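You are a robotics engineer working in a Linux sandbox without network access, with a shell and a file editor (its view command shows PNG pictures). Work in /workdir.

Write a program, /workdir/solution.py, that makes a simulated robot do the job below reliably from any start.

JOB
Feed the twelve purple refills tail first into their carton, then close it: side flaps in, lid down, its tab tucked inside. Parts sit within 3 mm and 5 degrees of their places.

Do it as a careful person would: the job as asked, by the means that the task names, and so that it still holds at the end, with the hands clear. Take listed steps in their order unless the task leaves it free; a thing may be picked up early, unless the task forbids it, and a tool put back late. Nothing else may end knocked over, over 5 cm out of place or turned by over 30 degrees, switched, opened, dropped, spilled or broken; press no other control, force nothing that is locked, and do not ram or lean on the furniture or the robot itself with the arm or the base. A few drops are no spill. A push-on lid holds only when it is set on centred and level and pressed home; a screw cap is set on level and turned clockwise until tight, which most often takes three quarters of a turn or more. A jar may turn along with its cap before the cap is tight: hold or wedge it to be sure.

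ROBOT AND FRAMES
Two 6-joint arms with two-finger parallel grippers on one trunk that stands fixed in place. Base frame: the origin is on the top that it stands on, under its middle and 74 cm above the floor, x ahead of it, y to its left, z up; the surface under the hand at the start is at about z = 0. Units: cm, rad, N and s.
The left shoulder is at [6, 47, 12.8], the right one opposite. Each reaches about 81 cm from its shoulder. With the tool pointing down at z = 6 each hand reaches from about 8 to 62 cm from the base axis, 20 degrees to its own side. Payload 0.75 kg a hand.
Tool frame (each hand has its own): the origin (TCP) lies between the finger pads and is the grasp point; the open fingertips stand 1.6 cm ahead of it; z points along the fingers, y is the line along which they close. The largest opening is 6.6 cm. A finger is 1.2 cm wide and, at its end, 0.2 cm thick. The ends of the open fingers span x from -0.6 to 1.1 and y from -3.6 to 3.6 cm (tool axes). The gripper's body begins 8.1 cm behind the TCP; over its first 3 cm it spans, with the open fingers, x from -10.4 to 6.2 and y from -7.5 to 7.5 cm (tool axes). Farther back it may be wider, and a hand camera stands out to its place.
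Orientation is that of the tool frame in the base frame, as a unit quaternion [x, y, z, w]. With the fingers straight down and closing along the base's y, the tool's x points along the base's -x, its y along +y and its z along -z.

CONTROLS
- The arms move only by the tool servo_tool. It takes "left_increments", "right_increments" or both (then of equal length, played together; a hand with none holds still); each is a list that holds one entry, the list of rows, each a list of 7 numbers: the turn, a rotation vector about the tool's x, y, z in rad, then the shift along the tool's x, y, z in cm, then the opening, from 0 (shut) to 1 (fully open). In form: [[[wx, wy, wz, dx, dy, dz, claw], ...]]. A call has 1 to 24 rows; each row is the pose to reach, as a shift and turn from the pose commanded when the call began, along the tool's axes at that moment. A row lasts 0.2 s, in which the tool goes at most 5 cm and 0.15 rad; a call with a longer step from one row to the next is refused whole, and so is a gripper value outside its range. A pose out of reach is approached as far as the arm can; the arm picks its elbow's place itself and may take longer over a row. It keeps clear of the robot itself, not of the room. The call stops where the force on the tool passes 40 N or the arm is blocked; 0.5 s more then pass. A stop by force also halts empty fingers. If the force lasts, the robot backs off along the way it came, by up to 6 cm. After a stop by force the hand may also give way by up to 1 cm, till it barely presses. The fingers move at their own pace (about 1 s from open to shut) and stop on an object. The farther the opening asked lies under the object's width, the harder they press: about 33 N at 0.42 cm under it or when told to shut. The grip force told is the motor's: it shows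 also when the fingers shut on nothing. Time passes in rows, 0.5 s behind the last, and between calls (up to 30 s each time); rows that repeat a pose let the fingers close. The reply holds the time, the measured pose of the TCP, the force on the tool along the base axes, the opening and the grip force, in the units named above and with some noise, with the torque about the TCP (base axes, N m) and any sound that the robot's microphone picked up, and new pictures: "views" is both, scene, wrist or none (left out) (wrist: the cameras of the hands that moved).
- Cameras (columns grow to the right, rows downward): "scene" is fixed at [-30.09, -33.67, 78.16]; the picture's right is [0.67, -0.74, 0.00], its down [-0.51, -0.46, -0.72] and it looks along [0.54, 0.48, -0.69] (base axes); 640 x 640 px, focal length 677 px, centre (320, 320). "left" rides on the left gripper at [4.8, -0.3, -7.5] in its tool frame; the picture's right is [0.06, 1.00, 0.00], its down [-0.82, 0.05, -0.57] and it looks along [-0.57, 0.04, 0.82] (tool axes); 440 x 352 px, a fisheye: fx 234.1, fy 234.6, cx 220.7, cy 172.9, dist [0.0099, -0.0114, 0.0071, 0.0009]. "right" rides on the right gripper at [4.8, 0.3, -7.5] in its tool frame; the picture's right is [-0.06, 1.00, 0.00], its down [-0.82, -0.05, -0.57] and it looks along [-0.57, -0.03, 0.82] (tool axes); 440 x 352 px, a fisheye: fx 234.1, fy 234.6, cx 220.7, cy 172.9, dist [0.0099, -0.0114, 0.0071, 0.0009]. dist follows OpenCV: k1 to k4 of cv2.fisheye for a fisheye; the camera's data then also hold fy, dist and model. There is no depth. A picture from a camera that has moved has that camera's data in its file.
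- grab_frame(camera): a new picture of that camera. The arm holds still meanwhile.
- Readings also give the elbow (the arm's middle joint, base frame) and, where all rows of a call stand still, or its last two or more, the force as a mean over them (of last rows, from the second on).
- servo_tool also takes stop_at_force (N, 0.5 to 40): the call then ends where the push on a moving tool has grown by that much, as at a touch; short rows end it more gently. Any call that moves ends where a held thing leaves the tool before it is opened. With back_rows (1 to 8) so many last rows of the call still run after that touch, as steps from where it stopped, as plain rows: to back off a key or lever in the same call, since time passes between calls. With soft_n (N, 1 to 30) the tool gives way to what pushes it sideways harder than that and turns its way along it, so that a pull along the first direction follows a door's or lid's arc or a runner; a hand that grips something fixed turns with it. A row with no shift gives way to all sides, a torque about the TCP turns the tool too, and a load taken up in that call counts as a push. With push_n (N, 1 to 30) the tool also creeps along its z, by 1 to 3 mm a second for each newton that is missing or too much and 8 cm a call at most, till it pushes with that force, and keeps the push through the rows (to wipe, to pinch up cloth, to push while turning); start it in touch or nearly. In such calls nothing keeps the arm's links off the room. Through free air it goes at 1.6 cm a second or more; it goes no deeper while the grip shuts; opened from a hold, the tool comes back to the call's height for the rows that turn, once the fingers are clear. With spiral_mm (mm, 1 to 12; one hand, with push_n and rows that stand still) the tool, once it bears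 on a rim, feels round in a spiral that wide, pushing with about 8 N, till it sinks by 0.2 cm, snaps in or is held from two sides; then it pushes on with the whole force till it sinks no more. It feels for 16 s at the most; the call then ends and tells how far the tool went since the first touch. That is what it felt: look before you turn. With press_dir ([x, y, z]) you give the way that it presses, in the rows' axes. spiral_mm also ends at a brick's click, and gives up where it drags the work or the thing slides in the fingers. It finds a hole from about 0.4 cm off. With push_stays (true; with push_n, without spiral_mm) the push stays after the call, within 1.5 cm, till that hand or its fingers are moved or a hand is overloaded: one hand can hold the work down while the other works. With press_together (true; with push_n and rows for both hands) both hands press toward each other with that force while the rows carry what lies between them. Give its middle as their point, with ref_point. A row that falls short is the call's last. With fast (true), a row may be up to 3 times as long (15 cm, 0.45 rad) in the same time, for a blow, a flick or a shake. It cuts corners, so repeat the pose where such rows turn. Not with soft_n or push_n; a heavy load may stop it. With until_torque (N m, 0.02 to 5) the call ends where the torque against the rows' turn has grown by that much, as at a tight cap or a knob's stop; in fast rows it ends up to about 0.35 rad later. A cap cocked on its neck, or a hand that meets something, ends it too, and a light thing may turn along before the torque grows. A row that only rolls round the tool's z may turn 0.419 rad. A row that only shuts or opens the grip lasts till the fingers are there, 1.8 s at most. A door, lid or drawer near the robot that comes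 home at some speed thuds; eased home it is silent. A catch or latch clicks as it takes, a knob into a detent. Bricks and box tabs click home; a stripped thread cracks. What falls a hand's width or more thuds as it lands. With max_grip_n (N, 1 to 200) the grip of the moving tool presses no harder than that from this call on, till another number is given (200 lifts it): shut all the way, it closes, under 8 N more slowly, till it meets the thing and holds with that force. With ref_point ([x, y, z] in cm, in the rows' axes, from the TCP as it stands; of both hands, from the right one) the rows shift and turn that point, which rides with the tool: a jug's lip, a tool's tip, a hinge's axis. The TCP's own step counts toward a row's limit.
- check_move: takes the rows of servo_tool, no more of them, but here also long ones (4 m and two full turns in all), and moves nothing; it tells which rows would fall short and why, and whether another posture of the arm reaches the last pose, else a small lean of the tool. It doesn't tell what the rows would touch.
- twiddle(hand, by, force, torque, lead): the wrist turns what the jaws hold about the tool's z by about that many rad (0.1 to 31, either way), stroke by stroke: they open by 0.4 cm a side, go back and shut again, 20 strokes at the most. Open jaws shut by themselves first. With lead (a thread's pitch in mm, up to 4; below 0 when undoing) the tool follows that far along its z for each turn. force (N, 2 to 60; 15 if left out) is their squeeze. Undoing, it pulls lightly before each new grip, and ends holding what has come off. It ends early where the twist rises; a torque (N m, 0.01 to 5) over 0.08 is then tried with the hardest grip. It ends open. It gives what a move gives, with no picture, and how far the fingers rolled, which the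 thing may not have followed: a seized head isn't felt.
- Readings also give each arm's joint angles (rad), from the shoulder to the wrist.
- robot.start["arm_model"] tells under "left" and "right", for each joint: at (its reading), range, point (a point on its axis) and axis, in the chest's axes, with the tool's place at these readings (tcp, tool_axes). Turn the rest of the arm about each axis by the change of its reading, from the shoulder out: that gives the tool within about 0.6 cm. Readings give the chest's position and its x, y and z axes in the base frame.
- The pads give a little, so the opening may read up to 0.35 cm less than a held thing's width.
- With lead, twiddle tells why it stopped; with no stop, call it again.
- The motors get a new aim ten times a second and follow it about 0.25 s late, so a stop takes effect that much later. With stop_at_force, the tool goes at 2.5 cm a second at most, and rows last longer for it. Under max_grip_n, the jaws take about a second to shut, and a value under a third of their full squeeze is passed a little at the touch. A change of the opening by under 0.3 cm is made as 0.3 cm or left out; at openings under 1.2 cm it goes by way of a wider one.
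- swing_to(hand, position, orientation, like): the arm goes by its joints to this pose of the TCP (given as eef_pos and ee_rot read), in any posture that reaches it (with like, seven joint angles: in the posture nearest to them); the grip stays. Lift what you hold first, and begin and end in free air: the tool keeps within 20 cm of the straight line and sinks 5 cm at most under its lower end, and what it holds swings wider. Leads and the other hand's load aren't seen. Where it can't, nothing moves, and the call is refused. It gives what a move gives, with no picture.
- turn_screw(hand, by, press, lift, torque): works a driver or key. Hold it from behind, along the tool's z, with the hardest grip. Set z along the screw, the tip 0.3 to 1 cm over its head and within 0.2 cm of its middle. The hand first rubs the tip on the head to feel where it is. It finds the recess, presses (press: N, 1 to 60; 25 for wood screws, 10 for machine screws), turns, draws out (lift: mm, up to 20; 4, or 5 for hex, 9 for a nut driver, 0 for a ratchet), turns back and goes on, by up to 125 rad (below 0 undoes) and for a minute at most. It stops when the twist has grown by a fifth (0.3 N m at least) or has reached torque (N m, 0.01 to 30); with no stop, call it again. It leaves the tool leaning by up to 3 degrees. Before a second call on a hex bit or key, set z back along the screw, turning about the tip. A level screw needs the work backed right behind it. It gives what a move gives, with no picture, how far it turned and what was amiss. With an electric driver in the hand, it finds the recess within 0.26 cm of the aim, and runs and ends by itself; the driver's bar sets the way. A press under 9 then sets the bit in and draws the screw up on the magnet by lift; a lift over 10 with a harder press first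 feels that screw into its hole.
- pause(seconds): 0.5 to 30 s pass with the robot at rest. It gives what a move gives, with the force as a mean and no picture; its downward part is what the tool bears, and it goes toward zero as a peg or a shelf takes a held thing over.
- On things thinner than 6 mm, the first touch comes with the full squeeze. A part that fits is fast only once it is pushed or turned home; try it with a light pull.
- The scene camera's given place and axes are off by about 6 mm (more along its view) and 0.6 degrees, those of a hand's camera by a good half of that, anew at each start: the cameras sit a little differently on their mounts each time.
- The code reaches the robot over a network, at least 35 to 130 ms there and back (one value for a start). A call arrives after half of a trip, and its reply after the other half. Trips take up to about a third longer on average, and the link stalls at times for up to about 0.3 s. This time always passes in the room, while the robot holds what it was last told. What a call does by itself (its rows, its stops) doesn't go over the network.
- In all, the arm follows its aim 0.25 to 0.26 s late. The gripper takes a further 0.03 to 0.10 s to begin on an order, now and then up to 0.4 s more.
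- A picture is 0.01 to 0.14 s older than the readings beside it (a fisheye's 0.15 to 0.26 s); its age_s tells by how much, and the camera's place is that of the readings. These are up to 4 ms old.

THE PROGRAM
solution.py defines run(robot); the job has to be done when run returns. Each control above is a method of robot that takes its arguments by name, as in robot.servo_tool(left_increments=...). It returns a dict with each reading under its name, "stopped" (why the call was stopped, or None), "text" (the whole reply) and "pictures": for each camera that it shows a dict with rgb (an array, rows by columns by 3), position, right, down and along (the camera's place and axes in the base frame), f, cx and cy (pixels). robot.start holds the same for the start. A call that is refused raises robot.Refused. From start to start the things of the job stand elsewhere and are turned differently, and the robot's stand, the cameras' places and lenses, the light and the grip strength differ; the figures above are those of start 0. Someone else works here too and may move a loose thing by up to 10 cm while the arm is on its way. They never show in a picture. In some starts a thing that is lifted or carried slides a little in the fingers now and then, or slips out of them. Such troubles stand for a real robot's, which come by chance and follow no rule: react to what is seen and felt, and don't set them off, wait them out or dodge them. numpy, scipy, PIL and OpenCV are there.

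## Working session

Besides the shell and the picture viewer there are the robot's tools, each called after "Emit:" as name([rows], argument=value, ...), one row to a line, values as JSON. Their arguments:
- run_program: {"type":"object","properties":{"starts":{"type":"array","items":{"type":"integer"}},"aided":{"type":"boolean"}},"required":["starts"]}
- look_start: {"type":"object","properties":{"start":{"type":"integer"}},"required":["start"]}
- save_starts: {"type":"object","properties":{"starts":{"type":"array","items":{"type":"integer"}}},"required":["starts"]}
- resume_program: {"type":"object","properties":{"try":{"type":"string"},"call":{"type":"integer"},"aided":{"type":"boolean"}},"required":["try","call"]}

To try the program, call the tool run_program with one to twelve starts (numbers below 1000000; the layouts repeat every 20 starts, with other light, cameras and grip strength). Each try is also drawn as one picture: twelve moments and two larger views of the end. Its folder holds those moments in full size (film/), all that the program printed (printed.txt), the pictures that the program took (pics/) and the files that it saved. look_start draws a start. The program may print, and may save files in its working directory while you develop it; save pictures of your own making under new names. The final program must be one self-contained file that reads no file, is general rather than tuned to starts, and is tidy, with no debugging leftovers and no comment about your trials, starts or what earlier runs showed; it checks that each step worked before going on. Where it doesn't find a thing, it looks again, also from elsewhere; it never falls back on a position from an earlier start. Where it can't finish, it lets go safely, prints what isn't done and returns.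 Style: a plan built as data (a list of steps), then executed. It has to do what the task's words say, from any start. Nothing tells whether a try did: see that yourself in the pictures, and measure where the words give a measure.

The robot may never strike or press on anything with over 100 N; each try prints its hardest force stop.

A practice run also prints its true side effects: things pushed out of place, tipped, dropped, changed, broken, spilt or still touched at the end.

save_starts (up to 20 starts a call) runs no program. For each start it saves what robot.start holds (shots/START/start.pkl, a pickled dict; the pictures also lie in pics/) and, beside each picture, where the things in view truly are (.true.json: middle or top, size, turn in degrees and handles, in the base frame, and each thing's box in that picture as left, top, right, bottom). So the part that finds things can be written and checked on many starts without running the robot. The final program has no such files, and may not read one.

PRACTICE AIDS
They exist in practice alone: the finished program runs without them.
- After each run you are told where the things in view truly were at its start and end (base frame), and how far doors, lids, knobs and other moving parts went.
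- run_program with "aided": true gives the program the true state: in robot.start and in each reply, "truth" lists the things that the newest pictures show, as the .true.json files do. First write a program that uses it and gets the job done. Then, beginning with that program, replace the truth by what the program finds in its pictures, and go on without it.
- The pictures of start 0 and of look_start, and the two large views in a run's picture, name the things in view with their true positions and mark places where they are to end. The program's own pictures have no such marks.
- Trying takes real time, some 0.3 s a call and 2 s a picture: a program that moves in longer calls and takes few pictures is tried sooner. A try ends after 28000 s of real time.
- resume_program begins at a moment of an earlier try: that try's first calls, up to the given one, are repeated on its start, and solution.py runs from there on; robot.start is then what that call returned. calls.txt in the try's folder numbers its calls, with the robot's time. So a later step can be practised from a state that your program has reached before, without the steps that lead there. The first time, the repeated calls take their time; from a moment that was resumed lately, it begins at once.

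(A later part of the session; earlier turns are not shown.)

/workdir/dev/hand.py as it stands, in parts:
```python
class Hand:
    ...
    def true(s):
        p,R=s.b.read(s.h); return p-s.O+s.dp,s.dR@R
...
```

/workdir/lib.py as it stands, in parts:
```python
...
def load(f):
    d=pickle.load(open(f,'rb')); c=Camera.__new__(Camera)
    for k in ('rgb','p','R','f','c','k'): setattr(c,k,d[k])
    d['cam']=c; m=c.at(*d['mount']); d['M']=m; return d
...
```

```bash
cd /workdir && cat src/z_dbg.py src/y_fill.py src/e56.py src/e57.py src/e55.py src/e53.py; cat fs.py; ls runs | tail -20
```

```text
# ---- development hooks
import pickle,sys,zlib,base64
np.set_printoptions(precision=2,suppress=True,linewidth=170)
class D: n=0; truth=None; O=None; cell=None; step=''; S=None; first=0; last=99; keep=False; trace=True
def log(name,*a): print(*a,file=open(name+'.txt','a'))
_call=Cell.call
def call(self,control,**a):
    r=_call(self,control,**a); D.n+=1; D.cell=self
    if D.O is None and self.robot.start.get('truth'):
        for t in self.robot.start['truth']:
            if t['name'].endswith('lid'): D.O=np.array([18.8,t['pivot'][1],0])
    if r.get('truth') and control=='grab_frame': D.truth=r['truth']
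    if r.get('stopped') and not ('tuck' in D.step and 'held thing' in r['stopped']): print(f'[{D.n}] STOP',D.step,r['stopped'][:70])
    extra=[l for l in r.get('text','').split('\n') if not l.startswith(('clock','left_','right_','chest','left joints','right joints'))]
    if extra and control!='grab_frame': log('extra',D.n,D.step,extra)
    return r
Cell.call=call
def keep(arm,cam,tag):
    pickle.dump(dict(rgb=cam.rgb,p=cam.p,R=cam.R,f=cam.f,c=cam.c,k=cam.k,arm=arm.name,pose=arm.pose(),mount=(arm.mount.p,arm.mount.R),truth=D.truth,O=D.O,slots=list(arm.cell.slots)),open(f'{D.n:04d}_{arm.name[0]}_{tag}.pkl','wb'))
_locate=Arm.locate
def locate(self):
    p0,R0=self.pose(); cam=_locate(self); p,R=self.pose()
    log('locate',f'[{D.n}] {self.name[0]} {D.step}','LOST' if cam is None else '',p,'jump',p-p0,np.degrees(turn_of(R@R0.T)).round(1))
    return cam
Arm.locate=locate
_above=view_from_above
def view_from_above(arm):
    cam=_above(arm); keep(arm,cam,'top'); log('close',D.n,'TOP %.1f'%lid_angle(cam),flap_shows(cam,1),flap_shows(cam,-1),parts()); return cam
def tips(a):
    p,R=a.pose(); c=R[:,1]*np.sign(R[0,1]); w=a.width()
    return 'F%s B%s w%.2f %.0fN'%((p+R@TIP-c*w/2)[[0,2]]-[0,RIM],(p+R@TIP+c*w/2)[[0,2]]-[0,RIM],w,a.cell.state[a.name+'_gripper_force']) if w>.3 else 'T%s'%((p+R@TIP)-[0,0,RIM])
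def parts():
    if not D.truth: return ''
    d={t['name'][18:]:t for t in D.truth if 'now' in t}
    return ' '.join('%s %g'%(k[:3],v['now']) for k,v in sorted(d.items()))+(' %s'%(np.array(d['lid']['pivot'])-D.O).round(1)[:2] if 'lid' in d else '')
def inside():
    if not D.truth: return ''
    T=[(*(t['centre']-D.O),t['tilt']) for t in D.truth if 'refill' in t['name'] and 'carton' not in t['name'] and abs(t['centre'][1]-D.O[1])<4 and 'board' not in t['name']]
    return ' '.join('(%.1f %.1f|%g%s)'%(t[0],t[1],t[3],' HIGH%.1f'%t[2] if t[2]>10.7 else '') for t in sorted(T,key=lambda t:(t[1]>0,-t[0])))
_glide=Arm.glide
def glide(self,*a,**k):
    ok=_glide(self,*a,**k)
    if D.trace and D.O is not None: self.cell.picture('scene')
    log('close',D.n,self.name[0],sys._getframe(1).f_code.co_name,tips(self),parts()); return ok
Arm.glide=glide
_grip=Arm.grip
def grip(self,*a,**k):
    ok=_grip(self,*a,**k)
    if 'tuck' in D.step and sys._getframe(1).f_code.co_name=='sink_tab':
        if D.trace and D.O is not None: self.cell.picture('scene')
        log('close',D.n,self.name[0],'loosen',tips(self),parts())
    return ok
Arm.grip=grip
_settle=Arm.settle
def settle(self,*a,**k):
    _settle(self,*a,**k)
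    if 'tuck' in D.step and sys._getframe(1).f_code.co_name in('hold_lid','pinch_tab') and self.pose()[0][2]<23.5:
        if D.trace and D.O is not None: self.cell.picture('scene')
        log('close',D.n,self.name[0],'settled',tips(self),parts(),'est %.1f'%lid_under(self.cell.arms['right']))
Arm.settle=settle
_swing_of=swing_of
def swing_of(*a):
    r=_swing_of(*a); log('log',D.n,'swing',r if r is None else round(np.degrees(r),1)); return r
def held(load,tag):
    if not D.truth: return
    tail,up=load.where(); mid=tail+9*up
    T=[(np.array(t['centre'])-D.O,t['tilt']) for t in D.truth if t['name']=='purple ink refill']
    c,tilt=min(T,key=lambda t:np.linalg.norm(t[0]-mid))
    log('held',D.n,D.step,load.arm.name[0],tag,c-mid,tilt,'w %.2f %.0fN'%(load.arm.width(),load.arm.cell.state[load.arm.name+'_gripper_force']))
_inspect=Load.inspect
def inspect(self,view):
    held(self,'mouth'); return _inspect(self,view)
Load.inspect=inspect
_creep=Arm.creep
def creep(self,*a):
    if self.load: held(self.load,'low')
    return _creep(self,*a)
Arm.creep=creep
def state_of(cell,number):
    cam=lambda c:{k:v for k,v in c.__dict__.items() if k!='rgb'}
    d=dict(cell=dict({k:v for k,v in cell.__dict__.items() if k not in('robot','state','arms')},view=cam(cell.view)),O=D.O,n=D.n,number=number,arms={h:dict({k:v for k,v in a.__dict__.items() if k not in('cell','mount','offsets','given','brightest')},
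        mount=cam(a.mount),offsets=(a.offsets.seen,a.offsets.firmness,a.offsets.pull)) for h,a in cell.arms.items()})
    print('STATE',D.n,repr(base64.b85encode(zlib.compress(pickle.dumps(d)))),file=open(f'state_{number}_{D.n}.txt','w'))
def restore(robot,S):
    S=pickle.loads(zlib.decompress(base64.b85decode(S)))
    def cam(d): m=Camera.__new__(Camera); m.__dict__.update(d); m.rgb=np.zeros((352,440,3),np.uint8); return m
    cell=Cell.__new__(Cell); cell.robot=robot; cell.state=dict(robot.start); cell.__dict__.update(S['cell']); cell.view=cam(cell.view); cell.arms={}
    if 'left_eef_pos' not in robot.start: cell.state.update(robot.pause(seconds=.5))
    D.n=S['n']; D.O=S['O']; D.first=S['number']
    for h,s in S['arms'].items():
        a=Arm.__new__(Arm); a.cell=cell; s=dict(s); a.mount=cam(s.pop('mount')); a.offsets=o=Offsets(); o.seen,o.firmness,o.pull=s.pop('offsets'); a.__dict__.update(s); cell.arms[h]=a
        firm=block_diag(*o.firmness); inv=np.linalg.inv(np.eye(len(firm))+firm@o.kernel(o.seen,o.seen)); o.weights,o.gain=inv@np.concatenate(o.pull),inv@firm
    return cell
_carry=carry_out
def carry_out(cell,step):
    number=PLAN.index(step)+D.first; D.step=step.words
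    if number in (4,16,19): state_of(cell,number)
    ok=_carry(cell,step)
    if 4<=number: log('log',D.n,step.words,inside())
    return ok
_run=run
def run(robot):
    global Cell
    if D.S:
        cell=restore(robot,D.S); Cell=lambda robot:cell; del PLAN[:D.first]
    _run(robot); print(parts())
_enter=enter
def enter(load,x,y):
    _move=Arm.move; zs=[]
    def move(self,*a,**k): _move(self,*a,**k); zs.append(round(load.where()[0][2],1))
    Arm.move=move
    try: _enter(load,x,y)
    finally: Arm.move=_move; log('carry',D.step,load.arm.name[0],*zs)

# ---- fill study hooks
import json
_let_go=let_go
def dump(tag):
    if D.truth: log('truth',json.dumps(dict(tag=tag,n=D.n,O=D.O.tolist(),truth=D.truth)))
def let_go(arm,*a,**k):
    arm.cell.picture(arm.name); p,R=arm.pose(); tail,up=arm.load.where() if arm.load else (p*0,p*0)
    log('release',D.step,arm.name[0],tail,np.degrees(up[:2])); dump('held '+D.step)
    _let_go(arm,*a,**k); dump(D.step)
def close_up(cell,attempt):
    arm=cell.arms['left']
    for y,z in ((-1,27),(0.5,24.5)):
        arm.move(steep(arm,-0.5,y,z+1.5),opening=5.3); arm.move(steep(arm,-0.5,y,z),speed=1); cell.call('pause',seconds=1)
        keep(arm,arm.look(),'fill'); dump('end')
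    arm.move(steep(arm,0,0,27),steep(arm,0,12,27))
def fill_only():
    PLAN[16:]=[Step('look',close_up,(),1)]
def fill_and_close():
    PLAN.insert(16,Step('look',close_up,(),1))
GRASP=19.2; DEPTH=20.55-GRASP; SIDE=1.22; VEE=0.0
def _pose(self, tail, lean=0.0, twist=0.0):
    R = turn([0,0,np.radians(twist)]) @ turn([0, np.radians(lean), 0]) @ axes([0, 0, 1], [0, 1, 0]) @ axes(self.up, self.arm.tilted(STEEP)[1]).T
    return np.asarray(tail, float) - R @ self.tail, R
Load.pose=_pose
def approach(arm, aim, back):
    p,R=aim; back=arm.cell.axes@back
    slack=-DEAD_BAND*np.sign(np.linalg.solve(arm.jacobian(arm.joints()),np.r_[back,0,0,0]))
    arm.play([(p+t*back,R,slack) for t in (.5,1,1,*np.linspace(.9,0,10),0,0)])
def aim_tail(load, goal, lean, twist, room):
    arm=load.arm; out=-arm.side
    back=np.array([-.45-room,-.2*out,1.6]); short=np.array([-.15,-.1*out,.1]); keep=False
    lead=getattr(arm,'lead',None)
    for i in range(8):
        if lead is None:
            p,R=arm.reading(); lead=arm.aim[0]-p,arm.aim[1]@R.T
        if keep: aim=arm.aim[0]+arm.cell.axes@gap,arm.aim[1]
        else:
            p,R=arm.as_read(*load.pose(goal+short,lean,twist)); aim=p+lead[0],lead[1]@R
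        approach(arm,aim,back); lead=None
        if i==0: arm.locate()
        tail,up=load.where(); gap=goal-tail
        off=np.degrees(turn_of(load.pose(goal,lean,twist)[1]@arm.pose()[1].T))
        log('creep',D.step,arm.name[0],i,'keep' if keep else 'new ',gap,off)
        keep=(abs(off)<[.35,.4,.6]).all() or i>=3
        if keep and (abs(gap)<[.04,.045,.12]).all(): break
    p,R=arm.reading(); arm.lead=arm.aim[0]-p,arm.aim[1]@R.T
def lower(load, x, y, corner):
    n=int(D.step.split()[-1])-1
    arm = load.arm; height=corner-LENGTH+DEPTH; lean=LEANS[n]
    mouth, room, out = load.where()[0][0], min(.45,x+2.03), np.sign(y)
    low=x-room; twist=VEE*out*(1 if n%2==0 else -1)
    middle = mouth + (low - mouth) * (0.5 if low < mouth else 0.3)
    arm.move(load.pose([mouth, 0.85 * out, 17]), load.pose([middle, 0.95 * out, 14],.25*lean),
             load.pose([low, 1.0 * out, 8],.7*lean), load.pose([low, 1.05 * out, height + 1.2], lean,twist), speed=0.8)
    arm.locate()
    aim_tail(load,np.array([x,SIDE*out,height]),lean,twist,room)
def _lg(arm, tight):
    arm.load = None
    arm.grip(0.8)
    p, R = arm.pose()
    arm.move((p + [-.2, 0, 2.0], R), speed=1)
    arm.move(steep(arm, 0, 0, 26))
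    arm.locate()
    arm.move(steep(arm, 0, 12, 27))
_let_go=_lg
_lg2=let_go
def let_go(arm,tight):
    _lg2(arm,False)
    if any(t['name']=='purple ink refill' and t['tilt']>93 and abs(t['centre'][1]-D.O[1])<4 for t in D.truth): raise KeyboardInterrupt
_run2=run
def run(robot):
    try: _run2(robot)
    except KeyboardInterrupt: print('toppled forward at',D.step)
XS=[1.85-.69*(n//2)-.29*(n%2) for n in range(12)]
LEANS=[min(2.3,.4+.19*n) for n in range(12)]
CORNERS=[20.9,20.7,20.0]+[19.8]*9
def plan():
    PLAN[4:16]=[Step(f"feed refill {n + 1}", feed, (("left","right","right","left")[n%4], max(-1.7,min(-0.2,XS[n]-.5)), XS[n], CORNERS[n]), 1) for n in range(12)]
plan()
def put_back(arm): pass
def rock(cell,attempt):
    arm=cell.arms['left']; at=lambda x,h:fingertip(arm,arm.tilted(STEEP),x,0,h,0)
    arm.move(at(-1,3),opening=0); arm.locate(); dump('A'); arm.move(at(-1.5,-.3),speed=.5); arm.settle(at(-1.5,-.3))
    arm.move(at(-2.9,-.3),speed=.15); cell.picture('left'); dump('tilted')
    arm.move(at(-1.5,-.3),speed=.3); arm.move(at(-1,3)); cell.picture('left'); dump('B')
PLAN[16:]=[Step('rock',rock,(),1),Step('look',close_up,(),1)]
def choose(cell,attempt):
    if D.O[1]>0:
        XS[:]=[1.2-.6*n for n in range(6)]; hands=['left']*6; LEANS[:]=[2.0+.55*n for n in range(6)]; CORNERS[:]=[21.2,20.5]+[19.9]*4
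    else:
        XS[:]=[1.2-.42*n for n in range(8)]; hands=['left','right']*4; LEANS[:]=[2.0+.35*n for n in range(8)]; CORNERS[:]=[21.2,20.9,20.5,20.2]+[19.9]*4
    PLAN[5:]=[Step(f"feed refill {n + 1}", feed, (h, max(-1.7,min(-0.2,XS[n]-.3)), XS[n], CORNERS[n]), 1) for n,h in enumerate(hands)]+[Step('look',close_up,(),1)]
PLAN[4:]=[Step('choose',choose,(),1)]
D.trace=False
def leans():
    T=[(*(np.array(t['centre'])-D.O),t['tilt']) for t in D.truth if t['name']=='purple ink refill']
    S=sorted([r for r in T if abs(r[1])<4],key=lambda r:-r[0])
    return ''.join('.' if r[3]==90 else 'abcdefghijklmnopqrstuvwxyz'[r[3]-91] if r[3]>90 else str(90-r[3]) for r in S)+' %.2f'%np.mean([r[0] for r in S] or [9])
def see(arm,tag):
    arm.cell.picture(arm.name); dump(tag); log('ob',D.n,tag,leans(),parts(),tips(arm))
_gl=Arm.glide
def glide(self,*a,**k):
    _gl(self,*a,**k); see(self,sys._getframe(1).f_code.co_name)
Arm.glide=glide
def trial(cell,attempt):
    arm=cell.arms['left']; at=lambda x:steep(arm,x,0,20.6)
    arm.move(steep(arm,0,0,25),opening=OPENING); arm.look(); arm.move(at(0),speed=1); arm.look(); see(arm,'astride')
    for x in (1.7,-1.7,1.7,-1.5,1.3,-1.3,1.2,-1.1):
        arm.move(at(x),speed=.15); see(arm,'push %.1f'%x); arm.move(at(0),speed=.15); see(arm,'back')
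    arm.move(steep(arm,0,0,27))
PLAN[20:]=[Step('trial',trial,(),1)]
def carry_out(cell,step,_c=carry_out):
    if step.words=='trial': state_of(cell,20)
    return _c(cell,step)
D.trace=False
def rows(tag):
    dump(tag)
def show(cell,attempt,tag):
    arm=cell.arms['left']
    for y,z in ((-1,27),(0.5,24.5)):
        arm.move(steep(arm,-0.5,y,z+1.5),opening=5.3); arm.move(steep(arm,-0.5,y,z),speed=1); cell.call('pause',seconds=1)
        keep(arm,arm.look(),'fill'); dump(tag)
    arm.move(steep(arm,0,0,27),steep(arm,0,12,27))
_gl=Arm.glide
def glide(self,*a,**k):
    _gl(self,*a,**k); self.cell.picture(self.name); dump(sys._getframe(1).f_code.co_name+str(D.n))
Arm.glide=glide
def fake_tuck(cell,attempt):
    left, right = cell.arms.values()
    left.move(steep(left, 0, 12, 28), opening=OPENING)
    hold_lid(right, 1.4)
    with suppress(Trouble): pinch_tab(left, right, .5)
    left.glide(astride(left, -3.5, 1.5, 6.6, 12), 6.6, pressing=True)
    left.move(steep(left, 0, 4, 27), opening=OPENING, max_grip_n=200)
    right.glide(flat(right, -1.0, 1.2, 0.9))
    right.glide(flat(right, -1.2, 1.2, 3), pressing=True)
    stand_by(right)
    view_from_above(left); dump('after')
    left.move(steep(left, 0, 12, 28), opening=OPENING)
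def reopen(cell,attempt):
    left, right = cell.arms.values()
    right.move(flat(right,-3.5,5,1.3),opening=0); right.move(flat(right,-3.5,1.2,1.0),speed=1)
    right.move(flat(right,-1,1.2,1.3),flat(right,1,1.2,2.2),flat(right,2.8,1.2,2.2),speed=.3)
    cell.picture('right'); dump('open')
    right.move(flat(right,0,1.2,3),speed=.2); stand_by(right)
PLAN[19:]=[Step('fake',fake_tuck,(),1),Step('reopen',reopen,(),1),Step('show',show,('end',),1)]
import sys,json,numpy as np
def pack(j):
    O=np.array(j['O']); T=j['truth']; c=None; top=None
    for t in T:
        if t['name'].endswith('refill carton'): c=np.array(t['centre'])-O
        if t['name'].endswith('lid'): top=np.array(t['pivot'])-O-[2.1,0,0]
    R=[(*(np.array(t['centre'])-O),t['tilt'],(t['yaw']+360)%360-180) for t in T if t['name']=='purple ink refill' and abs(t['centre'][1]-O[1])<4]
    return c,top,sorted(R,key=lambda r:(r[1]>0,-r[0]))
def fmt(j):
    c,top,R=pack(j); f=lambda r:'%.1f,%.1f|%s%+d%s'%(r[0],abs(r[1]),'' if r[3]==90 else '%d'%r[3],r[4],'^%.1f'%(r[2]-10.5) if r[2]>10.7 else '')
    return ('c%.1f,%.1f'%tuple(c[:2]) if c is not None else '')+(' t%.1f,%.1f'%tuple(top[:2]) if top is not None else '')+' L '+' '.join(f(r) for r in R if r[1]<0)+' R '+' '.join(f(r) for r in R if r[1]>=0)
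if __name__=='__main__':
    mode=sys.argv[1]
    for d in sys.argv[2:]:
        J=[json.loads(l) for l in open(d+'/truth.txt')]; print(d[5:])
        if mode=='end': print(' ',fmt([j for j in J if j['tag']=='end'][-1]))
        else:
            rel={' '.join(l.split()[:3]):l.split(' ',3)[3].strip() for l in (open(d+'/release.txt') if __import__('os').path.exists(d+'/release.txt') else [])}
            for j in J:
                if j['tag'].startswith('held'):
                    if mode=='held': print('   held',rel.get(j['tag'][5:]),[('%.1f,%.1f,%.1f|%d%+d'%r) for r in pack(j)[2] if r[2]>11])
                else: print(' ',j['tag'].replace('feed refill ',''),fmt(j))
067_start1384
068_start1021
069_start1021
070_start1021
071_start1021
072_start1021
072_start1384
072_start3013
073_start1021
074_start1021
075_start1021
075_start1384
075_start3013
076_start1021
077_start1021
078_start1021
079_start1021
079_start1384
080_start1021
080_start3013
```

```bash
cd /workdir && python3 fs.py held runs/080_start1021 runs/080_start3013 | cut -c1-330; ls runs/080_start3013 | head -30
```

```text
080_start1021
   held l [ 1.24 -1.22  4.63] [ 1.95 -0.11] ['1.6,-1.3,13.6|88-1']
  1  t-0.1,-0.1 L 1.8,1.0|87+0 R 
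   held l [ 0.6  -1.24  3.82] [2.51 0.12] ['1.0,-1.3,12.8|87+0']
  2  t-0.1,-0.1 L 1.8,1.1|87+0 1.3,1.3|86+0 R 
   held l [-0.02 -1.21  3.19] [ 2.98 -0.08] ['0.5,-1.3,12.2|87+3']
  3  t-0.1,-0.1 L 1.8,1.1|87+0 1.3,1.3|86+0 0.8,1.3|85+0 R 
   held l [-0.61 -1.26  3.24] [ 3.79 -0.05] ['0.0,-1.4,12.2|86+0']
  4  t-0.1,-0.1 L 1.8,1.1|87+0 1.3,1.3|86+0 0.8,1.3|85+0 0.3,1.3|85-3 R 
   held l [-1.21 -1.22  3.28] [4.42 0.12] ['-0.5,-1.3,12.3|86+4']
  5  t-0.1,-0.1 L 1.8,1.1|87+0 1.3,1.3|86+0 0.8,1.3|85+0 0.3,1.3|85-3 -0.2,1.3|85+0 R 
   held l [-1.77 -1.21  3.33] [ 4.53 -0.08] ['-1.1,-1.3,12.3|85+2']
  6  t-0.1,-0.1 L 1.7,1.1|87+0 1.2,1.3|86+0 0.7,1.3|85+0 0.2,1.3|85-2 -0.3,1.3|85+0 -0.8,1.3|84+0 R 
  end  t-0.1,-0.1 L 1.7,1.1|87+0 1.2,1.3|86+0 0.7,1.3|85+0 0.2,1.3|85-2 -0.3,1.3|85+0 -0.8,1.3|84+0 R 
  end  t-0.1,-0.1 L 1.7,1.1|87+0 1.2,1.3|86+0 0.7,1.3|85+0 0.2,1.3|85-2 -0.3,1.3|85+0 -0.8,1.3|84+0 R 
080_start3013
   held l [ 1.21 -1.25  4.6 ] [1.99 0.1 ] ['1.5,-1.3,13.5|88+11']
  1  t-0.0,-0.1 L 1.7,1.3|87+0 R 
   held r [0.78 1.23 4.27] [ 2.62 -0.  ] ['1.2,1.3,13.2|87+1']
  2  t-0.0,0.0 L 1.8,1.2|87+0 R 1.5,1.3|86+0
   held l [ 0.35 -1.21  3.84] [ 2.74 -0.06] ['0.8,-1.3,12.7|88-2']
  3  t-0.0,0.0 L 1.7,1.3|87+0 1.2,1.3|85+0 R 1.4,1.2|86+1
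   held r [-0.09  1.24  3.51] [ 2.99 -0.29] ['0.4,1.2,12.5|87-4']
  4 c0.0,0.0 t-0.1,0.0 L 1.2,1.2|85+0 R 0.8,1.3|84+0
   held l [-0.48 -1.23  3.31] [3.41 0.08] ['0.0,-1.3,11.7|87+9']
  5 c0.0,-0.1 t-0.0,-0.1 L 1.2,1.3|85+0 0.6,1.1|84+0 R 0.9,1.2|84+0
   held r [-0.89  1.22  3.26] [3.68 0.21] ['-0.3,1.2,12.2|86+6']
  6 c0.0,-0.1 t-0.0,-0.1 L 0.6,1.1|84+0 R 0.9,1.2|84+0 0.2,1.0|83-2
   held l [-1.3  -1.24  3.31] [ 4.08 -0.13] ['-0.7,-1.3,12.2|86+2']
  7 c0.0,-0.1 t-0.0,-0.1 L 0.6,1.1|84+0 -0.1,1.3|83+4 R 0.2,1.0|83-1
   held r [-1.78  1.25  3.34] [ 4.48 -0.01] ['-1.1,1.3,12.3|85-3']
  8 c-0.1,0.1 t-0.1,0.0 L -0.2,1.1|83+3 R 0.2,1.1|83-2 -0.5,1.3|82-2
  end c-0.1,0.1 t-0.1,0.0 L 1.1,1.2|85-1 0.5,1.0|84-1 -0.2,1.1|83+3 R 1.4,1.3|86+0 0.8,1.3|84+0 0.2,1.1|83-2 -0.5,1.3|82-2
  end c-0.1,0.1 t-0.1,0.0 L 1.1,1.2|85-1 0.5,1.0|84-1 -0.2,1.1|83+3 R 1.4,1.3|86+0 0.8,1.3|84+0 0.2,1.1|83-2 -0.5,1.3|82-2
0281_l_fill.pkl
0285_l_fill.pkl
calls.txt
carry.txt
creep.txt
film
film.png
held.txt
locate.txt
log.txt
pics
printed.txt
release.txt
solution.py
state_4_28.txt
truth.txt
```

View /workdir/start0/pics/000_scene.png

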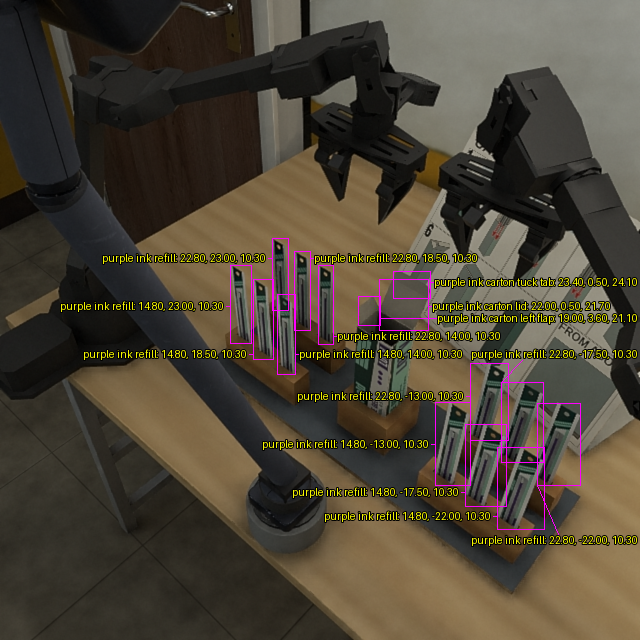

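```bash
cd /workdir && ls shots | head -3 && python3 - <<'E'
import json,glob
f=sorted(glob.glob('shots/0/pics/*scene*.true.json'))[0]
T=json.load(open(f))
T=T if isinstance(T,list) else T.get('things',T)
seen=set()
for t in T:
    if t['name'] in seen: continue
    seen.add(t['name']); print(t)
E
ls *.md *.txt 2>/dev/null; ls
```

```text
0
1
10
{'name': 'purple ink refill', 'centre': [14.8, 14.0, 10.3], 'size': [18.0, 2.7, 0.4], 'yaw': 180.0, 'tilt': 90, 'foot_top_z': [1.3, 19.3], 'box': [277, 294, 295, 374]}
{'name': 'purple ink carton tuck tab', 'centre': [23.4, 0.5, 24.1], 'handles': [[23.6, 0.5, 24.6]], 'moves': 'turns', 'axis': [0.0, -1.0, 0.0], 'pivot': [23.2, 0.5, 23.5], 'now': 12.0, 'shut_open': [100.0, 0.0], 'box': [393, 271, 430, 298]}
{'name': 'purple ink carton lid', 'centre': [22.0, 0.5, 21.7], 'handles': [[23.1, 0.5, 23.3]], 'moves': 'turns', 'axis': [0.0, 1.0, 0.0], 'pivot': [20.9, 0.5, 20.1], 'now': 122.0, 'shut_open': [0.0, 150.0], 'box': [379, 279, 428, 330]}
{'name': 'purple ink carton right flap', 'centre': [19.0, -2.7, 21.0], 'handles': [[18.8, -3.1, 21.7]], 'moves': 'turns', 'axis': [1.0, 0.0, 0.0], 'pivot': [18.8, -2.2, 20.1], 'now': 118.0, 'shut_open': [0.0, 140.0]}
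{'name': 'purple ink carton left flap', 'centre': [19.0, 3.6, 21.1], 'handles': [[18.8, 3.9, 21.7]], 'moves': 'turns', 'axis': [-1.0, 0.0, 0.0], 'pivot': [18.8, 3.2, 20.1], 'now': 112.0, 'shut_open': [0.0, 140.0], 'box': [358, 296, 380, 325]}
__pycache__
ba.pkl
ba.py
cl.sh
cy.py
dev
dump.py
fl.py
fs.py
ft.py
fu.py
hs.py
ik.py
lib.py
mk.sh
mont.py
ob2.py
obs.py
ov.py
pics
runs
shots
show.py
sim1.py
solution.py
src
src_old1
src_old2
src_old3
st.sh
start0
sw.py
t1.py
t10.py
t11.py
t12.py
t13.py
t14.py
t15.py
t16.py
t17.py
t18.py
t19.py
t2.py
t20.py
t21.py
t22.py
t23.py
t24.py
t25.py
t26.py
t27.py
t28.py
t29.py
t3.py
t30.py
t31.py
t32.py
t33.py
t34.py
t35.py
t36.py
t37.py
t38.py
t39.py
t4.py
t40.py
t41.py
t42.py
t43.py
t44.py
t5.py
t6.py
t7.py
t8.py
t9.py
tv.py
v
```

```bash
cd /workdir && python3 fs.py held runs/079_start1021 runs/079_start1384 | cut -c1-330; python3 fs.py steps runs/075_start1021 | cut -c1-330
```

```text
079_start1021
   held l [ 1.89 -1.2   4.37] [0.64 0.16] ['2.0,-1.2,13.4|89+15']
  1  t-0.1,-0.1 L -0.1,1.2|103-180 R 
079_start1384
   held l [ 1.84 -1.18  4.31] [0.6  0.17] ['2.0,-1.2,13.1|89+18']
  1  t-0.1,0.0 L 1.7,1.3|92-178 R 
   held r [1.59 1.18 4.05] [0.88 0.06] ['1.7,1.2,12.9|89+12']
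  2  t-0.0,0.1 L 2.1,1.2|+0 R 1.6,1.2|-180
   held r [1.12 1.26 3.38] [ 0.75 -0.03] ['1.3,1.3,12.4|89-5']
  3  t-0.0,0.1 L 2.0,1.2|+1 R 1.6,1.2|+0 -0.6,1.3|100-180
075_start1021
  1  t-0.1,0.0 L 1.7,1.0|88+0 R 
  2  t-0.1,0.0 L 1.8,1.0|88+0 R 1.4,1.0|88+0
  3  t-0.1,0.1 L 1.8,0.9|88+0 R 1.5,1.1|88+0 1.0,1.3|88-3
  4  t-0.1,-0.1 L 1.9,1.0|88+0 0.8,1.2|87+4 R 1.5,1.0|88-1 1.1,1.2|88+0
  5  t-0.1,0.0 L 1.8,1.0|88-2 0.9,1.2|86+5 0.4,1.2|86+2 R 1.5,1.0|88-3 0.8,1.2|87+5
  6 c0.0,0.0 t-0.1,0.0 L 0.9,1.2|87+5 0.5,1.2|87+1 R 1.5,1.0|88-3 0.8,1.2|87+5 0.1,1.2|86-1
  7 c0.0,0.0 t-0.1,0.0 L 0.4,1.1|87-2 R 1.5,1.0|88-4 0.9,1.3|87+3 0.2,1.2|87-3 -0.2,1.3|87-2
  8  t-0.1,0.0 L 1.8,1.0|88-2 0.9,1.2|87+5 0.4,1.2|87-1 -0.6,1.1|87+1 R 1.5,1.0|88-3 0.9,1.2|87+4 0.2,1.2|87-2 -0.2,1.2|87-2
  9  t-0.1,0.0 L 1.8,1.0|88-3 0.9,1.3|87+3 0.4,1.2|87-2 -0.3,1.2|86+6 -0.8,1.3|86+1 R 1.5,1.0|88-3 0.9,1.2|88+2 0.2,1.2|87-2 -0.3,1.2|86+3
  10 c0.0,0.1 t-0.1,0.1 L 0.4,1.1|87-2 -0.3,1.1|86+6 -0.8,1.2|86+1 R 1.5,1.1|88-3 0.9,1.3|88+2 0.3,1.3|87-2 -0.3,1.3|87+3 -1.1,1.3|86+0
  11 c-0.1,0.1 t-0.1,0.1 L -0.3,1.1|86+7 -0.9,1.2|86-1 R 1.5,1.1|88-3 0.9,1.3|88+2 0.2,1.3|87-2 -0.3,1.3|87+4 -1.0,1.3|86-7 -1.8,1.3|88-1
  12  t-0.1,-0.1 L 1.8,1.0|89-5 1.0,1.3|88+3 0.3,1.3|88-11 -0.3,1.3|88+2 -1.0,1.3|88-5 -1.6,1.3|87+0 R 1.5,1.0|88-2 1.0,1.2|88+2 0.3,1.2|88-2 -0.2,1.2|88+2 -0.9,1.1|88-7 -1.5,1.2|88+5
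  end  t-0.1,-0.1 L 1.8,1.0|89-5 1.0,1.3|88+3 0.3,1.3|88-11 -0.3,1.3|88+2 -1.0,1.3|88-5 -1.6,1.3|87+0 R 1.5,1.0|88-2 1.0,1.2|88+2 0.3,1.2|88-2 -0.2,1.2|88+2 -0.9,1.1|88-7 -1.5,1.2|88+5
  end  t-0.1,-0.1 L 1.8,1.0|89-5 1.0,1.3|88+3 0.3,1.3|88-11 -0.3,1.3|88+2 -1.0,1.3|88-5 -1.6,1.3|87+0 R 1.5,1.0|88-2 1.0,1.2|88+2 0.3,1.2|88-2 -0.2,1.2|88+2 -0.9,1.1|88-7 -1.5,1.2|88+5
```

```bash
cd /workdir && tail -n 75 runs/075_start1021/solution.py | cut -c1-220; python3 fs.py end runs/07[0-5]_* 2>&1 | cut -c1-330; cat ft.py fl.py
```

```text
        cell=restore(robot,D.S); Cell=lambda robot:cell; del PLAN[:D.first]
    _run(robot); print(parts())
_enter=enter
def enter(load,x,y):
    _move=Arm.move; zs=[]
    def move(self,*a,**k): _move(self,*a,**k); zs.append(round(load.where()[0][2],1))
    Arm.move=move
    try: _enter(load,x,y)
    finally: Arm.move=_move; log('carry',D.step,load.arm.name[0],*zs)

# ---- fill study hooks
import json
_let_go=let_go
def dump(tag):
    if D.truth: log('truth',json.dumps(dict(tag=tag,n=D.n,O=D.O.tolist(),truth=D.truth)))
def let_go(arm,*a,**k):
    arm.cell.picture(arm.name); p,R=arm.pose(); tail,up=arm.load.where() if arm.load else (p*0,p*0)
    log('release',D.step,arm.name[0],tail,np.degrees(up[:2])); dump('held '+D.step)
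    _let_go(arm,*a,**k); dump(D.step)
def close_up(cell,attempt):
    arm=cell.arms['left']
    for y,z in ((-1,27),(0.5,24.5)):
        arm.move(steep(arm,-0.5,y,z+1.5),opening=5.3); arm.move(steep(arm,-0.5,y,z),speed=1); cell.call('pause',seconds=1)
        keep(arm,arm.look(),'fill'); dump('end')
    arm.move(steep(arm,0,0,27),steep(arm,0,12,27))
def fill_only():
    PLAN[16:]=[Step('look',close_up,(),1)]
def fill_and_close():
    PLAN.insert(16,Step('look',close_up,(),1))
GRASP=19.2
DEPTH=20.55-GRASP
def edge_to(load, axis, goal, within, back):
    arm=load.arm; way=0
    for i in range(24):
        tail,up=load.where(); gap=goal-tail[axis]
        log('creep',D.step,'xy'[axis],i,'%.2f'%gap,tail,np.degrees(up[:2]))
        if abs(gap)<within or (gap*way<0 and abs(gap)<back): break
        way=np.sign(gap)
        arm.play([(arm.aim[0]+arm.cell.axes[:,axis]*way*np.clip(0.55*abs(gap),0.04,0.15),arm.aim[1],arm.slack)]*2)
def lower(load, x, y, corner):
    arm = load.arm; height=corner-LENGTH+DEPTH; lean=1.5 if x>0.7 else 1.7
    mouth, low, out = load.where()[0][0], max(x - 0.45, -2.02), np.sign(y)
    side=SIDES[int(D.step.split()[-1])-1]
    middle = mouth + (low - mouth) * (0.5 if low < mouth else 0.3)
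    arm.move(load.pose([mouth, 0.85 * out, 17]), load.pose([middle, 0.95 * out, 14],.3),
             load.pose([low, (side-.2) * out, 8],1), load.pose([low, (side-.2) * out, height + 0.9], lean), speed=0.8)
    arm.locate()
    load.bring([low, (side-.2) * out, height], [0.25, 0.2, 0.15], 3, 0.4, lean)
    arm.locate()
    edge_to(load,1,(side-.05)*out,.05,.1)
    edge_to(load,0,max(x-.15,-2.05),.06,.2)
    edge_to(load,1,side*out,.04,.08)
    edge_to(load,0,x,.04,.15)
def _lg(arm, tight):
    arm.load = None
    arm.grip(0.8)
    p, R = arm.pose()
    arm.move((p + [0, 0, 2.0], R), speed=1)
    arm.move(steep(arm, 0, 0, 26))
    arm.locate()
    arm.move(steep(arm, 0, 12, 27))
_let_go=_lg
_lg2=let_go
def let_go(arm,tight):
    _lg2(arm,False)
    if any(t['name']=='purple ink refill' and t['tilt']>93 and abs(t['centre'][1]-D.O[1])<4 for t in D.truth): raise KeyboardInterrupt
_run2=run
def run(robot):
    try: _run2(robot)
    except KeyboardInterrupt: print('toppled forward at',D.step)
XS=[1.42,1.11,.72,.41,.02,-.29,-.68,-.99,-1.38,-1.68,-2.05,-2.05]
SIDES=[1.22]*10+[1.3,1.3]
PLAN[4:16]=[Step(f"feed refill {n + 1}", feed, (("left","right","right","left")[n%4], min(-0.2,.22-.17*n), XS[n], [21,20.2,19.8,19.8,19.8,20.3][n//2]), 1) for n in range(12)]
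def put_back(arm): pass
fill_only()
Traceback (most recent call last):
  File "/workdir/fs.py", line 15, in <module>
    J=[json.loads(l) for l in open(d+'/truth.txt')]; print(d[5:])
                              ~~~~^^^^^^^^^^^^^^^^
FileNotFoundError: [Errno 2] No such file or directory: 'runs/070_start1021/truth.txt'
import sys,json,numpy as np
from fs import pack
def tails(j):
    c,top,R=pack(j); f=lambda r:'%.2f'%(r[0]-9*np.sin(np.radians(90-r[3])))
    return 'L '+' '.join(f(r) for r in R if r[1]<0)+'  R '+' '.join(f(r) for r in R if r[1]>=0)
if __name__=='__main__':
    for d in sys.argv[2:]:
        J=[json.loads(l) for l in open(d+'/truth.txt')]
        for j in [j for j in J if j['tag'].startswith(sys.argv[1])]: print(d[5:],j['tag'],tails(j))
import sys,json,numpy as np
from fs import pack,fmt
for d in sys.argv[2:]:
    J=[json.loads(l) for l in open(d+'/truth.txt')]; rel=[l.split(' ',3)[3].strip() for l in open(d+'/release.txt')]
    for n in map(int,sys.argv[1].split(',')):
        o=[]
        for j in J:
            if j['tag'] in('held feed refill %d'%n,'feed refill %d'%n):
                lid=[t for t in j['truth'] if t['name'].endswith('lid')]
                R=pack(j)[2]; r=min(R,key=lambda r:r[0]-100*(r[2]>11)) if R else None
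                o.append('lid %s %s | %s'%(lid[0]['now'] if lid else '',np.round(np.array(lid[0]['pivot'])-j['O'],1)[:2] if lid else '', '%.1f,%.1f,%.1f|%d%+d'%r if r else ''))
        if o: print(d[5:],n,rel[n-1] if n<=len(rel) else '',' -> '.join(o))
```

```bash
cd /workdir && for r in runs/07[2-5]_*; do python3 fs.py end $r 2>/dev/null | cut -c1-330; grep -n '^XS' $r/solution.py | cut -c1-150; done; python3 fs.py held runs/075_start1021 runs/075_start1384 runs/075_start3013 | cut -c1-300
```

```text
072_start1021
   t-0.1,0.0 L 1.9,1.2|89-1 1.1,1.2|88+1 0.5,1.2|88-3 -0.2,1.2|87+3 -0.7,1.0|87-8 -1.6,1.1|87+0 R 1.7,1.2|88+0 1.1,1.3|88+3 0.4,1.2|88-3 -0.2,1.3|88+6 -0.8,1.3|87-3 -1.4,1.2|87+6
072_start1384
072_start3013
075_start1021
   t-0.1,-0.1 L 1.8,1.0|89-5 1.0,1.3|88+3 0.3,1.3|88-11 -0.3,1.3|88+2 -1.0,1.3|88-5 -1.6,1.3|87+0 R 1.5,1.0|88-2 1.0,1.2|88+2 0.3,1.2|88-2 -0.2,1.2|88+2 -0.9,1.1|88-7 -1.5,1.2|88+5
1233:XS=[1.42,1.11,.72,.41,.02,-.29,-.68,-.99,-1.38,-1.68,-2.05,-2.05]
075_start1384
1233:XS=[1.42,1.11,.72,.41,.02,-.29,-.68,-.99,-1.38,-1.68,-2.05,-2.05]
075_start3013
   t-0.0,-0.1 L 2.0,1.3|-60 1.3,1.3|+2 0.6,1.4|-24 -0.2,1.3|89-6 -0.7,1.3|88-4 -1.4,1.0|87+1 R 1.9,1.2|+0 1.3,1.2|+17 0.6,1.2|89+2 0.1,1.0|89+20 -0.7,1.2|88+0 -1.1,1.2|88+3
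1233:XS=[1.42,1.11,.72,.41,.02,-.29,-.68,-.99,-1.38,-1.68,-2.05,-2.05]
075_start1021
   held l [ 1.38 -1.26  3.72] [ 1.72 -0.56] ['1.7,-1.3,12.7|88-17']
  1  t-0.1,0.0 L 1.7,1.0|88+0 R 
   held r [1.15 1.24 3.69] [1.58 0.66] ['1.3,1.4,12.6|88+23']
  2  t-0.1,0.0 L 1.8,1.0|88+0 R 1.4,1.0|88+0
   held r [0.77 1.23 2.93] [1.82 0.41] ['1.0,1.3,11.9|88+0']
  3  t-0.1,0.1 L 1.8,0.9|88+0 R 1.5,1.1|88+0 1.0,1.3|88-3
   held l [ 0.4  -1.28  3.16] [ 2.   -0.23] ['0.7,-1.4,12.1|88-6']
  4  t-0.1,-0.1 L 1.9,1.0|88+0 0.8,1.2|87+4 R 1.5,1.0|88-1 1.1,1.2|88+0
   held l [ 0.01 -1.23  2.4 ] [ 2.33 -0.7 ] ['0.4,-1.4,11.4|88-9']
  5  t-0.1,0.0 L 1.8,1.0|88-2 0.9,1.2|86+5 0.4,1.2|86+2 R 1.5,1.0|88-3 0.8,1.2|87+5
   held r [-0.32  1.34  2.52] [1.69 0.72] ['-0.1,1.4,11.4|88+21']
  6 c0.0,0.0 t-0.1,0.0 L 0.9,1.2|87+5 0.5,1.2|87+1 R 1.5,1.0|88-3 0.8,1.2|87+5 0.1,1.2|86-1
   held r [-0.67  1.22  2.58] [2.   0.58] ['-0.4,1.3,11.5|88+2']
  7 c0.0,0.0 t-0.1,0.0 L 0.4,1.1|87-2 R 1.5,1.0|88-4 0.9,1.3|87+3 0.2,1.2|87-3 -0.2,1.3|87-2
   held l [-1.   -1.17  2.56] [ 1.79 -0.77] ['-0.7,-1.4,11.6|88-17']
  8  t-0.1,0.0 L 1.8,1.0|88-2 0.9,1.2|87+5 0.4,1.2|87-1 -0.6,1.1|87+1 R 1.5,1.0|88-3 0.9,1.2|87+4 0.2,1.2|87-2 -0.2,1.2|87-2
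   held l [-1.34 -1.22  2.55] [ 2.09 -0.41] ['-1.0,-1.3,11.6|88-12']
  9  t-0.1,0.0 L 1.8,1.0|88-3 0.9,1.3|87+3 0.4,1.2|87-2 -0.3,1.2|86+6 -0.8,1.3|86+1 R 1.5,1.0|88-3 0.9,1.2|88+2 0.2,1.2|87-2 -0.3,1.2|86+3
   held r [-1.7   1.24  2.5 ] [1.65 0.55] ['-1.5,1.3,11.4|88+16']
  10 c0.0,0.1 t-0.1,0.1 L 0.4,1.1|87-2 -0.3,1.1|86+6 -0.8,1.2|86+1 R 1.5,1.1|88-3 0.9,1.3|88+2 0.3,1.3|87-2 -0.3,1.3|87+3 -1.1,1.3|86+0
   held r [-2.03  1.27  3.83] [ 1.35 -0.09] ['-1.8,1.2,12.8|89-11']
  11 c-0.1,0.1 t-0.1,0.1 L -0.3,1.1|86+7 -0.9,1.2|86-1 R 1.5,1.1|88-3 0.9,1.3|88+2 0.2,1.3|87-2 -0.3,1.3|87+4 -1.0,1.3|86-7 -1.8,1.3|88-1
   held l [-2.08 -1.29  3.99] [1.93 0.96] ['-1.8,-1.2,13.0|88+23']
  12  t-0.1,-0.1 L 1.8,1.0|89-5 1.0,1.3|88+3 0.3,1.3|88-11 -0.3,1.3|88+2 -1.0,1.3|88-5 -1.6,1.3|87+0 R 1.5,1.0|88-2 1.0,1.2|88+2 0.3,1.2|88-2 -0.2,1.2|88+2 -0.9,1.1|88-7 -1.5,1.2|88+5
  end  t-0.1,-0.1 L 1.8,1.0|89-5 1.0,1.3|88+3 0.3,1.3|88-11 -0.3,1.3|88+2 -1.0,1.3|88-5 -1.6,1.3|87+0 R 1.5,1.0|88-2 1.0,1.2|88+2 0.3,1.2|88-2 -0.2,1.2|88+2 -0.9,1.1|88-7 -1.5,1.2|88+5
  end  t-0.1,-0.1 L 1.8,1.0|89-5 1.0,1.3|88+3 0.3,1.3|88-11 -0.3,1.3|88+2 -1.0,1.3|88-5 -1.6,1.3|87+0 R 1.5,1.0|88-2 1.0,1.2|88+2 0.3,1.2|88-2 -0.2,1.2|88+2 -0.9,1.1|88-7 -1.5,1.2|88+5
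075_start1384
   held l [ 1.43 -1.27  3.53] [ 2.01 -0.89] ['1.7,-1.4,12.4|88-16']
  1  t-0.1,0.0 L 1.8,0.9|88+0 R 
   held r [1.08 1.28 3.69] [2.19 0.69] ['1.5,1.4,12.6|88+27']
  2  t-0.1,0.0 L -0.2,0.8|101+176 R -0.7,1.0|100+179
075_start3013
   held l [ 1.44 -1.15  3.73] [ 1.56 -0.42] ['1.7,-1.3,12.6|89-2']
  1  t-0.1,-0.1 L 1.4,1.3|+179 R 
   held r [1.19 1.27 3.71] [2.05 0.58] ['1.4,1.4,12.6|87+16']
  2  t-0.1,0.0 L 1.9,1.3|88+0 R 1.5,1.1|87+1
   held r [0.8  1.29 4.11] [ 1.41 -0.91] ['1.0,1.2,13.1|88-24']
  3  t-0.1,0.1 L 1.9,1.2|88+0 R 1.5,1.2|87+1 0.9,1.3|88+1
   held l [ 0.44 -1.26  2.86] [ 2.23 -0.56] ['0.8,-1.4,11.7|88-8']
  4 c0.0,0.0 t-0.0,-0.1 L 1.9,1.3|88-1 0.9,1.2|87+2 R 1.1,1.2|87+0
   held l [-0.01 -1.21  2.38] [ 2.14 -1.  ] ['0.3,-1.4,11.3|87-16']
  5 c0.0,0.0 t-0.1,0.0 L 0.9,1.1|86+8 0.4,1.2|86+2 R 1.0,1.2|87+2
   held r [-0.29  1.16  2.55] [1.62 1.01] ['-0.1,1.3,11.5|88+33']
  6 c0.0,0.0 t-0.0,0.0 L 0.5,1.2|87+0 R 1.1,1.3|87+3 0.2,1.1|86-2
   held r [-0.68  0.94  3.59] [0.95 0.07] ['-0.6,1.0,12.6|89+11']
  7 c0.0,0.1 t-0.0,0.1 L 0.5,1.1|87-1 R 1.1,1.3|87+4 0.3,1.2|87-1 -0.2,1.0|87+0
   held l [-1.   -1.26  3.77] [1.99 0.64] ['-0.7,-1.2,12.7|88+19']
  8 c0.0,-0.1 t-0.0,0.0 L 0.6,1.3|87-1 -0.4,1.3|86+5 R 0.3,1.1|86-1 -0.1,0.8|86+1
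   held l [-1.42 -1.23  3.48] [1.79 0.31] ['-1.2,-1.2,12.4|88+24']
  9 c0.0,-0.1 t-0.0,0.0 L 0.6,1.3|87-1 -0.4,1.3|86+5 -0.9,1.3|86+3 R -0.1,0.8|86+1
   held r [-1.67  1.28  2.56] [1.89 1.  ] ['-1.5,1.4,11.4|88+24']
  10 c-0.1,0.0 t-0.1,0.0 L 0.5,1.3|87-1 -0.5,1.2|86+4 -0.9,1.2|86+2 R 0.3,1.1|86-2 -0.2,0.9|86+1 -1.3,1.1|86+0
   held r [-2.    1.24  2.98] [1.95 0.78] ['-1.8,1.3,12.0|88+24']
  11 c-0.1,0.0 t-0.1,0.0 L 0.5,1.3|87-1 -0.4,1.2|86+2 -1.1,1.2|86-7 R -0.2,0.9|86+4 -1.0,1.2|86-7 -1.5,1.2|86-1
   held l [-2.01 -1.11  2.87] [ 1.95 -0.73] ['-1.7,-1.2,11.8|88-28']
  12 c0.1,-0.1 t-0.0,-0.1 L 0.6,1.4|-24 -0.2,1.3|89-6 -0.7,1.3|88-4 -1.4,1.0|87+1 R 0.6,1.2|89+2 0.1,1.0|89+20 -0.7,1.2|88+0 -1.1,1.2|88+3
  end  t-0.0,-0.1 L 2.0,1.3|-60 1.3,1.3|+2 0.6,1.4|-24 -0.2,1.3|89-6 -0.7,1.3|88-4 -1.4,1.0|87+1 R 1.9,1.2|+0 1.3,1.2|+17 0.6,1.2|89+2 0.1,1.0|89+20 -0.7,1.2|88+0 -1.1,1.2|88+3
  end  t-0.0,-0.1 L 2.0,1.3|-60 1.3,1.3|+2 0.6,1.4|-24 -0.2,1.3|89-6 -0.7,1.3|88-4 -1.4,1.0|87+1 R 1.9,1.2|+0 1.3,1.2|+17 0.6,1.2|89+2 0.1,1.0|89+20 -0.7,1.2|88+0 -1.1,1.2|88+3
```

```bash
cd /workdir && cat tv.py; cat lib.py | head -30; python3 - <<'E'
import json
J=[json.loads(l) for l in open('runs/080_start3013/truth.txt')]
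for j in J[::-1]:
    c=[t for t in j['truth'] if t['name'].endswith('refill carton')]
    if c: print(c[0],j['O']); break
E
```

```text
exec(open('lib.py').read())
ims=[]
for f in sys.argv[1:]:
    d=load(f); c=d['cam']; im=ortho(c,[0,0,19.5],[0,-1,0],[-1,0,0],(-3,3),(-2.8,2.8),.0125).astype(float)
    im=(255*np.clip(im/np.percentile(im,97),0,1)**.7).astype(np.uint8)
    for x in range(-2,3): r=int((2.8-x)/.0125); cv2.line(im,(0,r),(12,r),(255,255,0),1)
    ims.append(label(im,f[5:-4]))
grid(ims,min(4,len(ims)))
import pickle,glob,json,time,sys
for f in ('a_geo','b_board','c_arm'): exec(open(f'/workdir/src/{f}.py').read())
np.set_printoptions(precision=2,suppress=True,linewidth=170)
def load(f):
    d=pickle.load(open(f,'rb')); c=Camera.__new__(Camera)
    for k in ('rgb','p','R','f','c','k'): setattr(c,k,d[k])
    d['cam']=c; m=c.at(*d['mount']); d['M']=m; return d
def pic(f):
    j=json.load(open(f[:-4]+'.json')); j['rgb']=cv2.imread(f)[...,::-1].copy(); return Camera(j)
def ortho(c,o,u,v,ur,vr,res=.01,gain=None):
    a=np.arange(*ur,res); b=np.arange(*vr,res); P=np.array(o,float)+a[None,:,None]*np.array(u,float)+b[:,None,None]*np.array(v,float)
    uv=c.project(P).astype(np.float32); im=cv2.remap(c.rgb,uv[...,0],uv[...,1],cv2.INTER_CUBIC)
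    return im if gain is None else (255*(im/255)**gain).astype(np.uint8)
def grid(ims,cols,out='/workdir/v/a.png'):
    h=max(i.shape[0] for i in ims); w=max(i.shape[1] for i in ims)
    ims=[np.pad(i if i.ndim==3 else np.dstack([i]*3),((0,h-i.shape[0]+2),(0,w-i.shape[1]+2),(0,0))) for i in ims]
    ims=ims+[ims[0]*0]*(-len(ims)%cols)
    cv2.imwrite(out,np.vstack([np.hstack(ims[i:i+cols]) for i in range(0,len(ims),cols)])[...,::-1])
def label(im,t): im=np.ascontiguousarray(im); cv2.putText(im,t,(3,14),0,.5,(255,255,0),1); return im
{'name': 'purple ink refill carton', 'centre': [18.7, -4.4, 10.7], 'size': [5.4, 4.7, 18.8], 'yaw': -90.0, 'tilt': 0, 'foot_top_z': [1.3, 20.1]} [18.8, -4.5, 0.0]
```

```bash
cd /workdir && python3 tv.py runs/080_start3013/0285_l_fill.pkl runs/080_start1021/*_l_fill.pkl runs/075_start1021/*_l_fill.pkl && ls runs/080_start1021/*.pkl runs/075_start1021/*.pkl
```

```text
runs/075_start1021/0543_l_fill.pkl
runs/075_start1021/0547_l_fill.pkl
runs/080_start1021/0212_l_fill.pkl
runs/080_start1021/0216_l_fill.pkl
```

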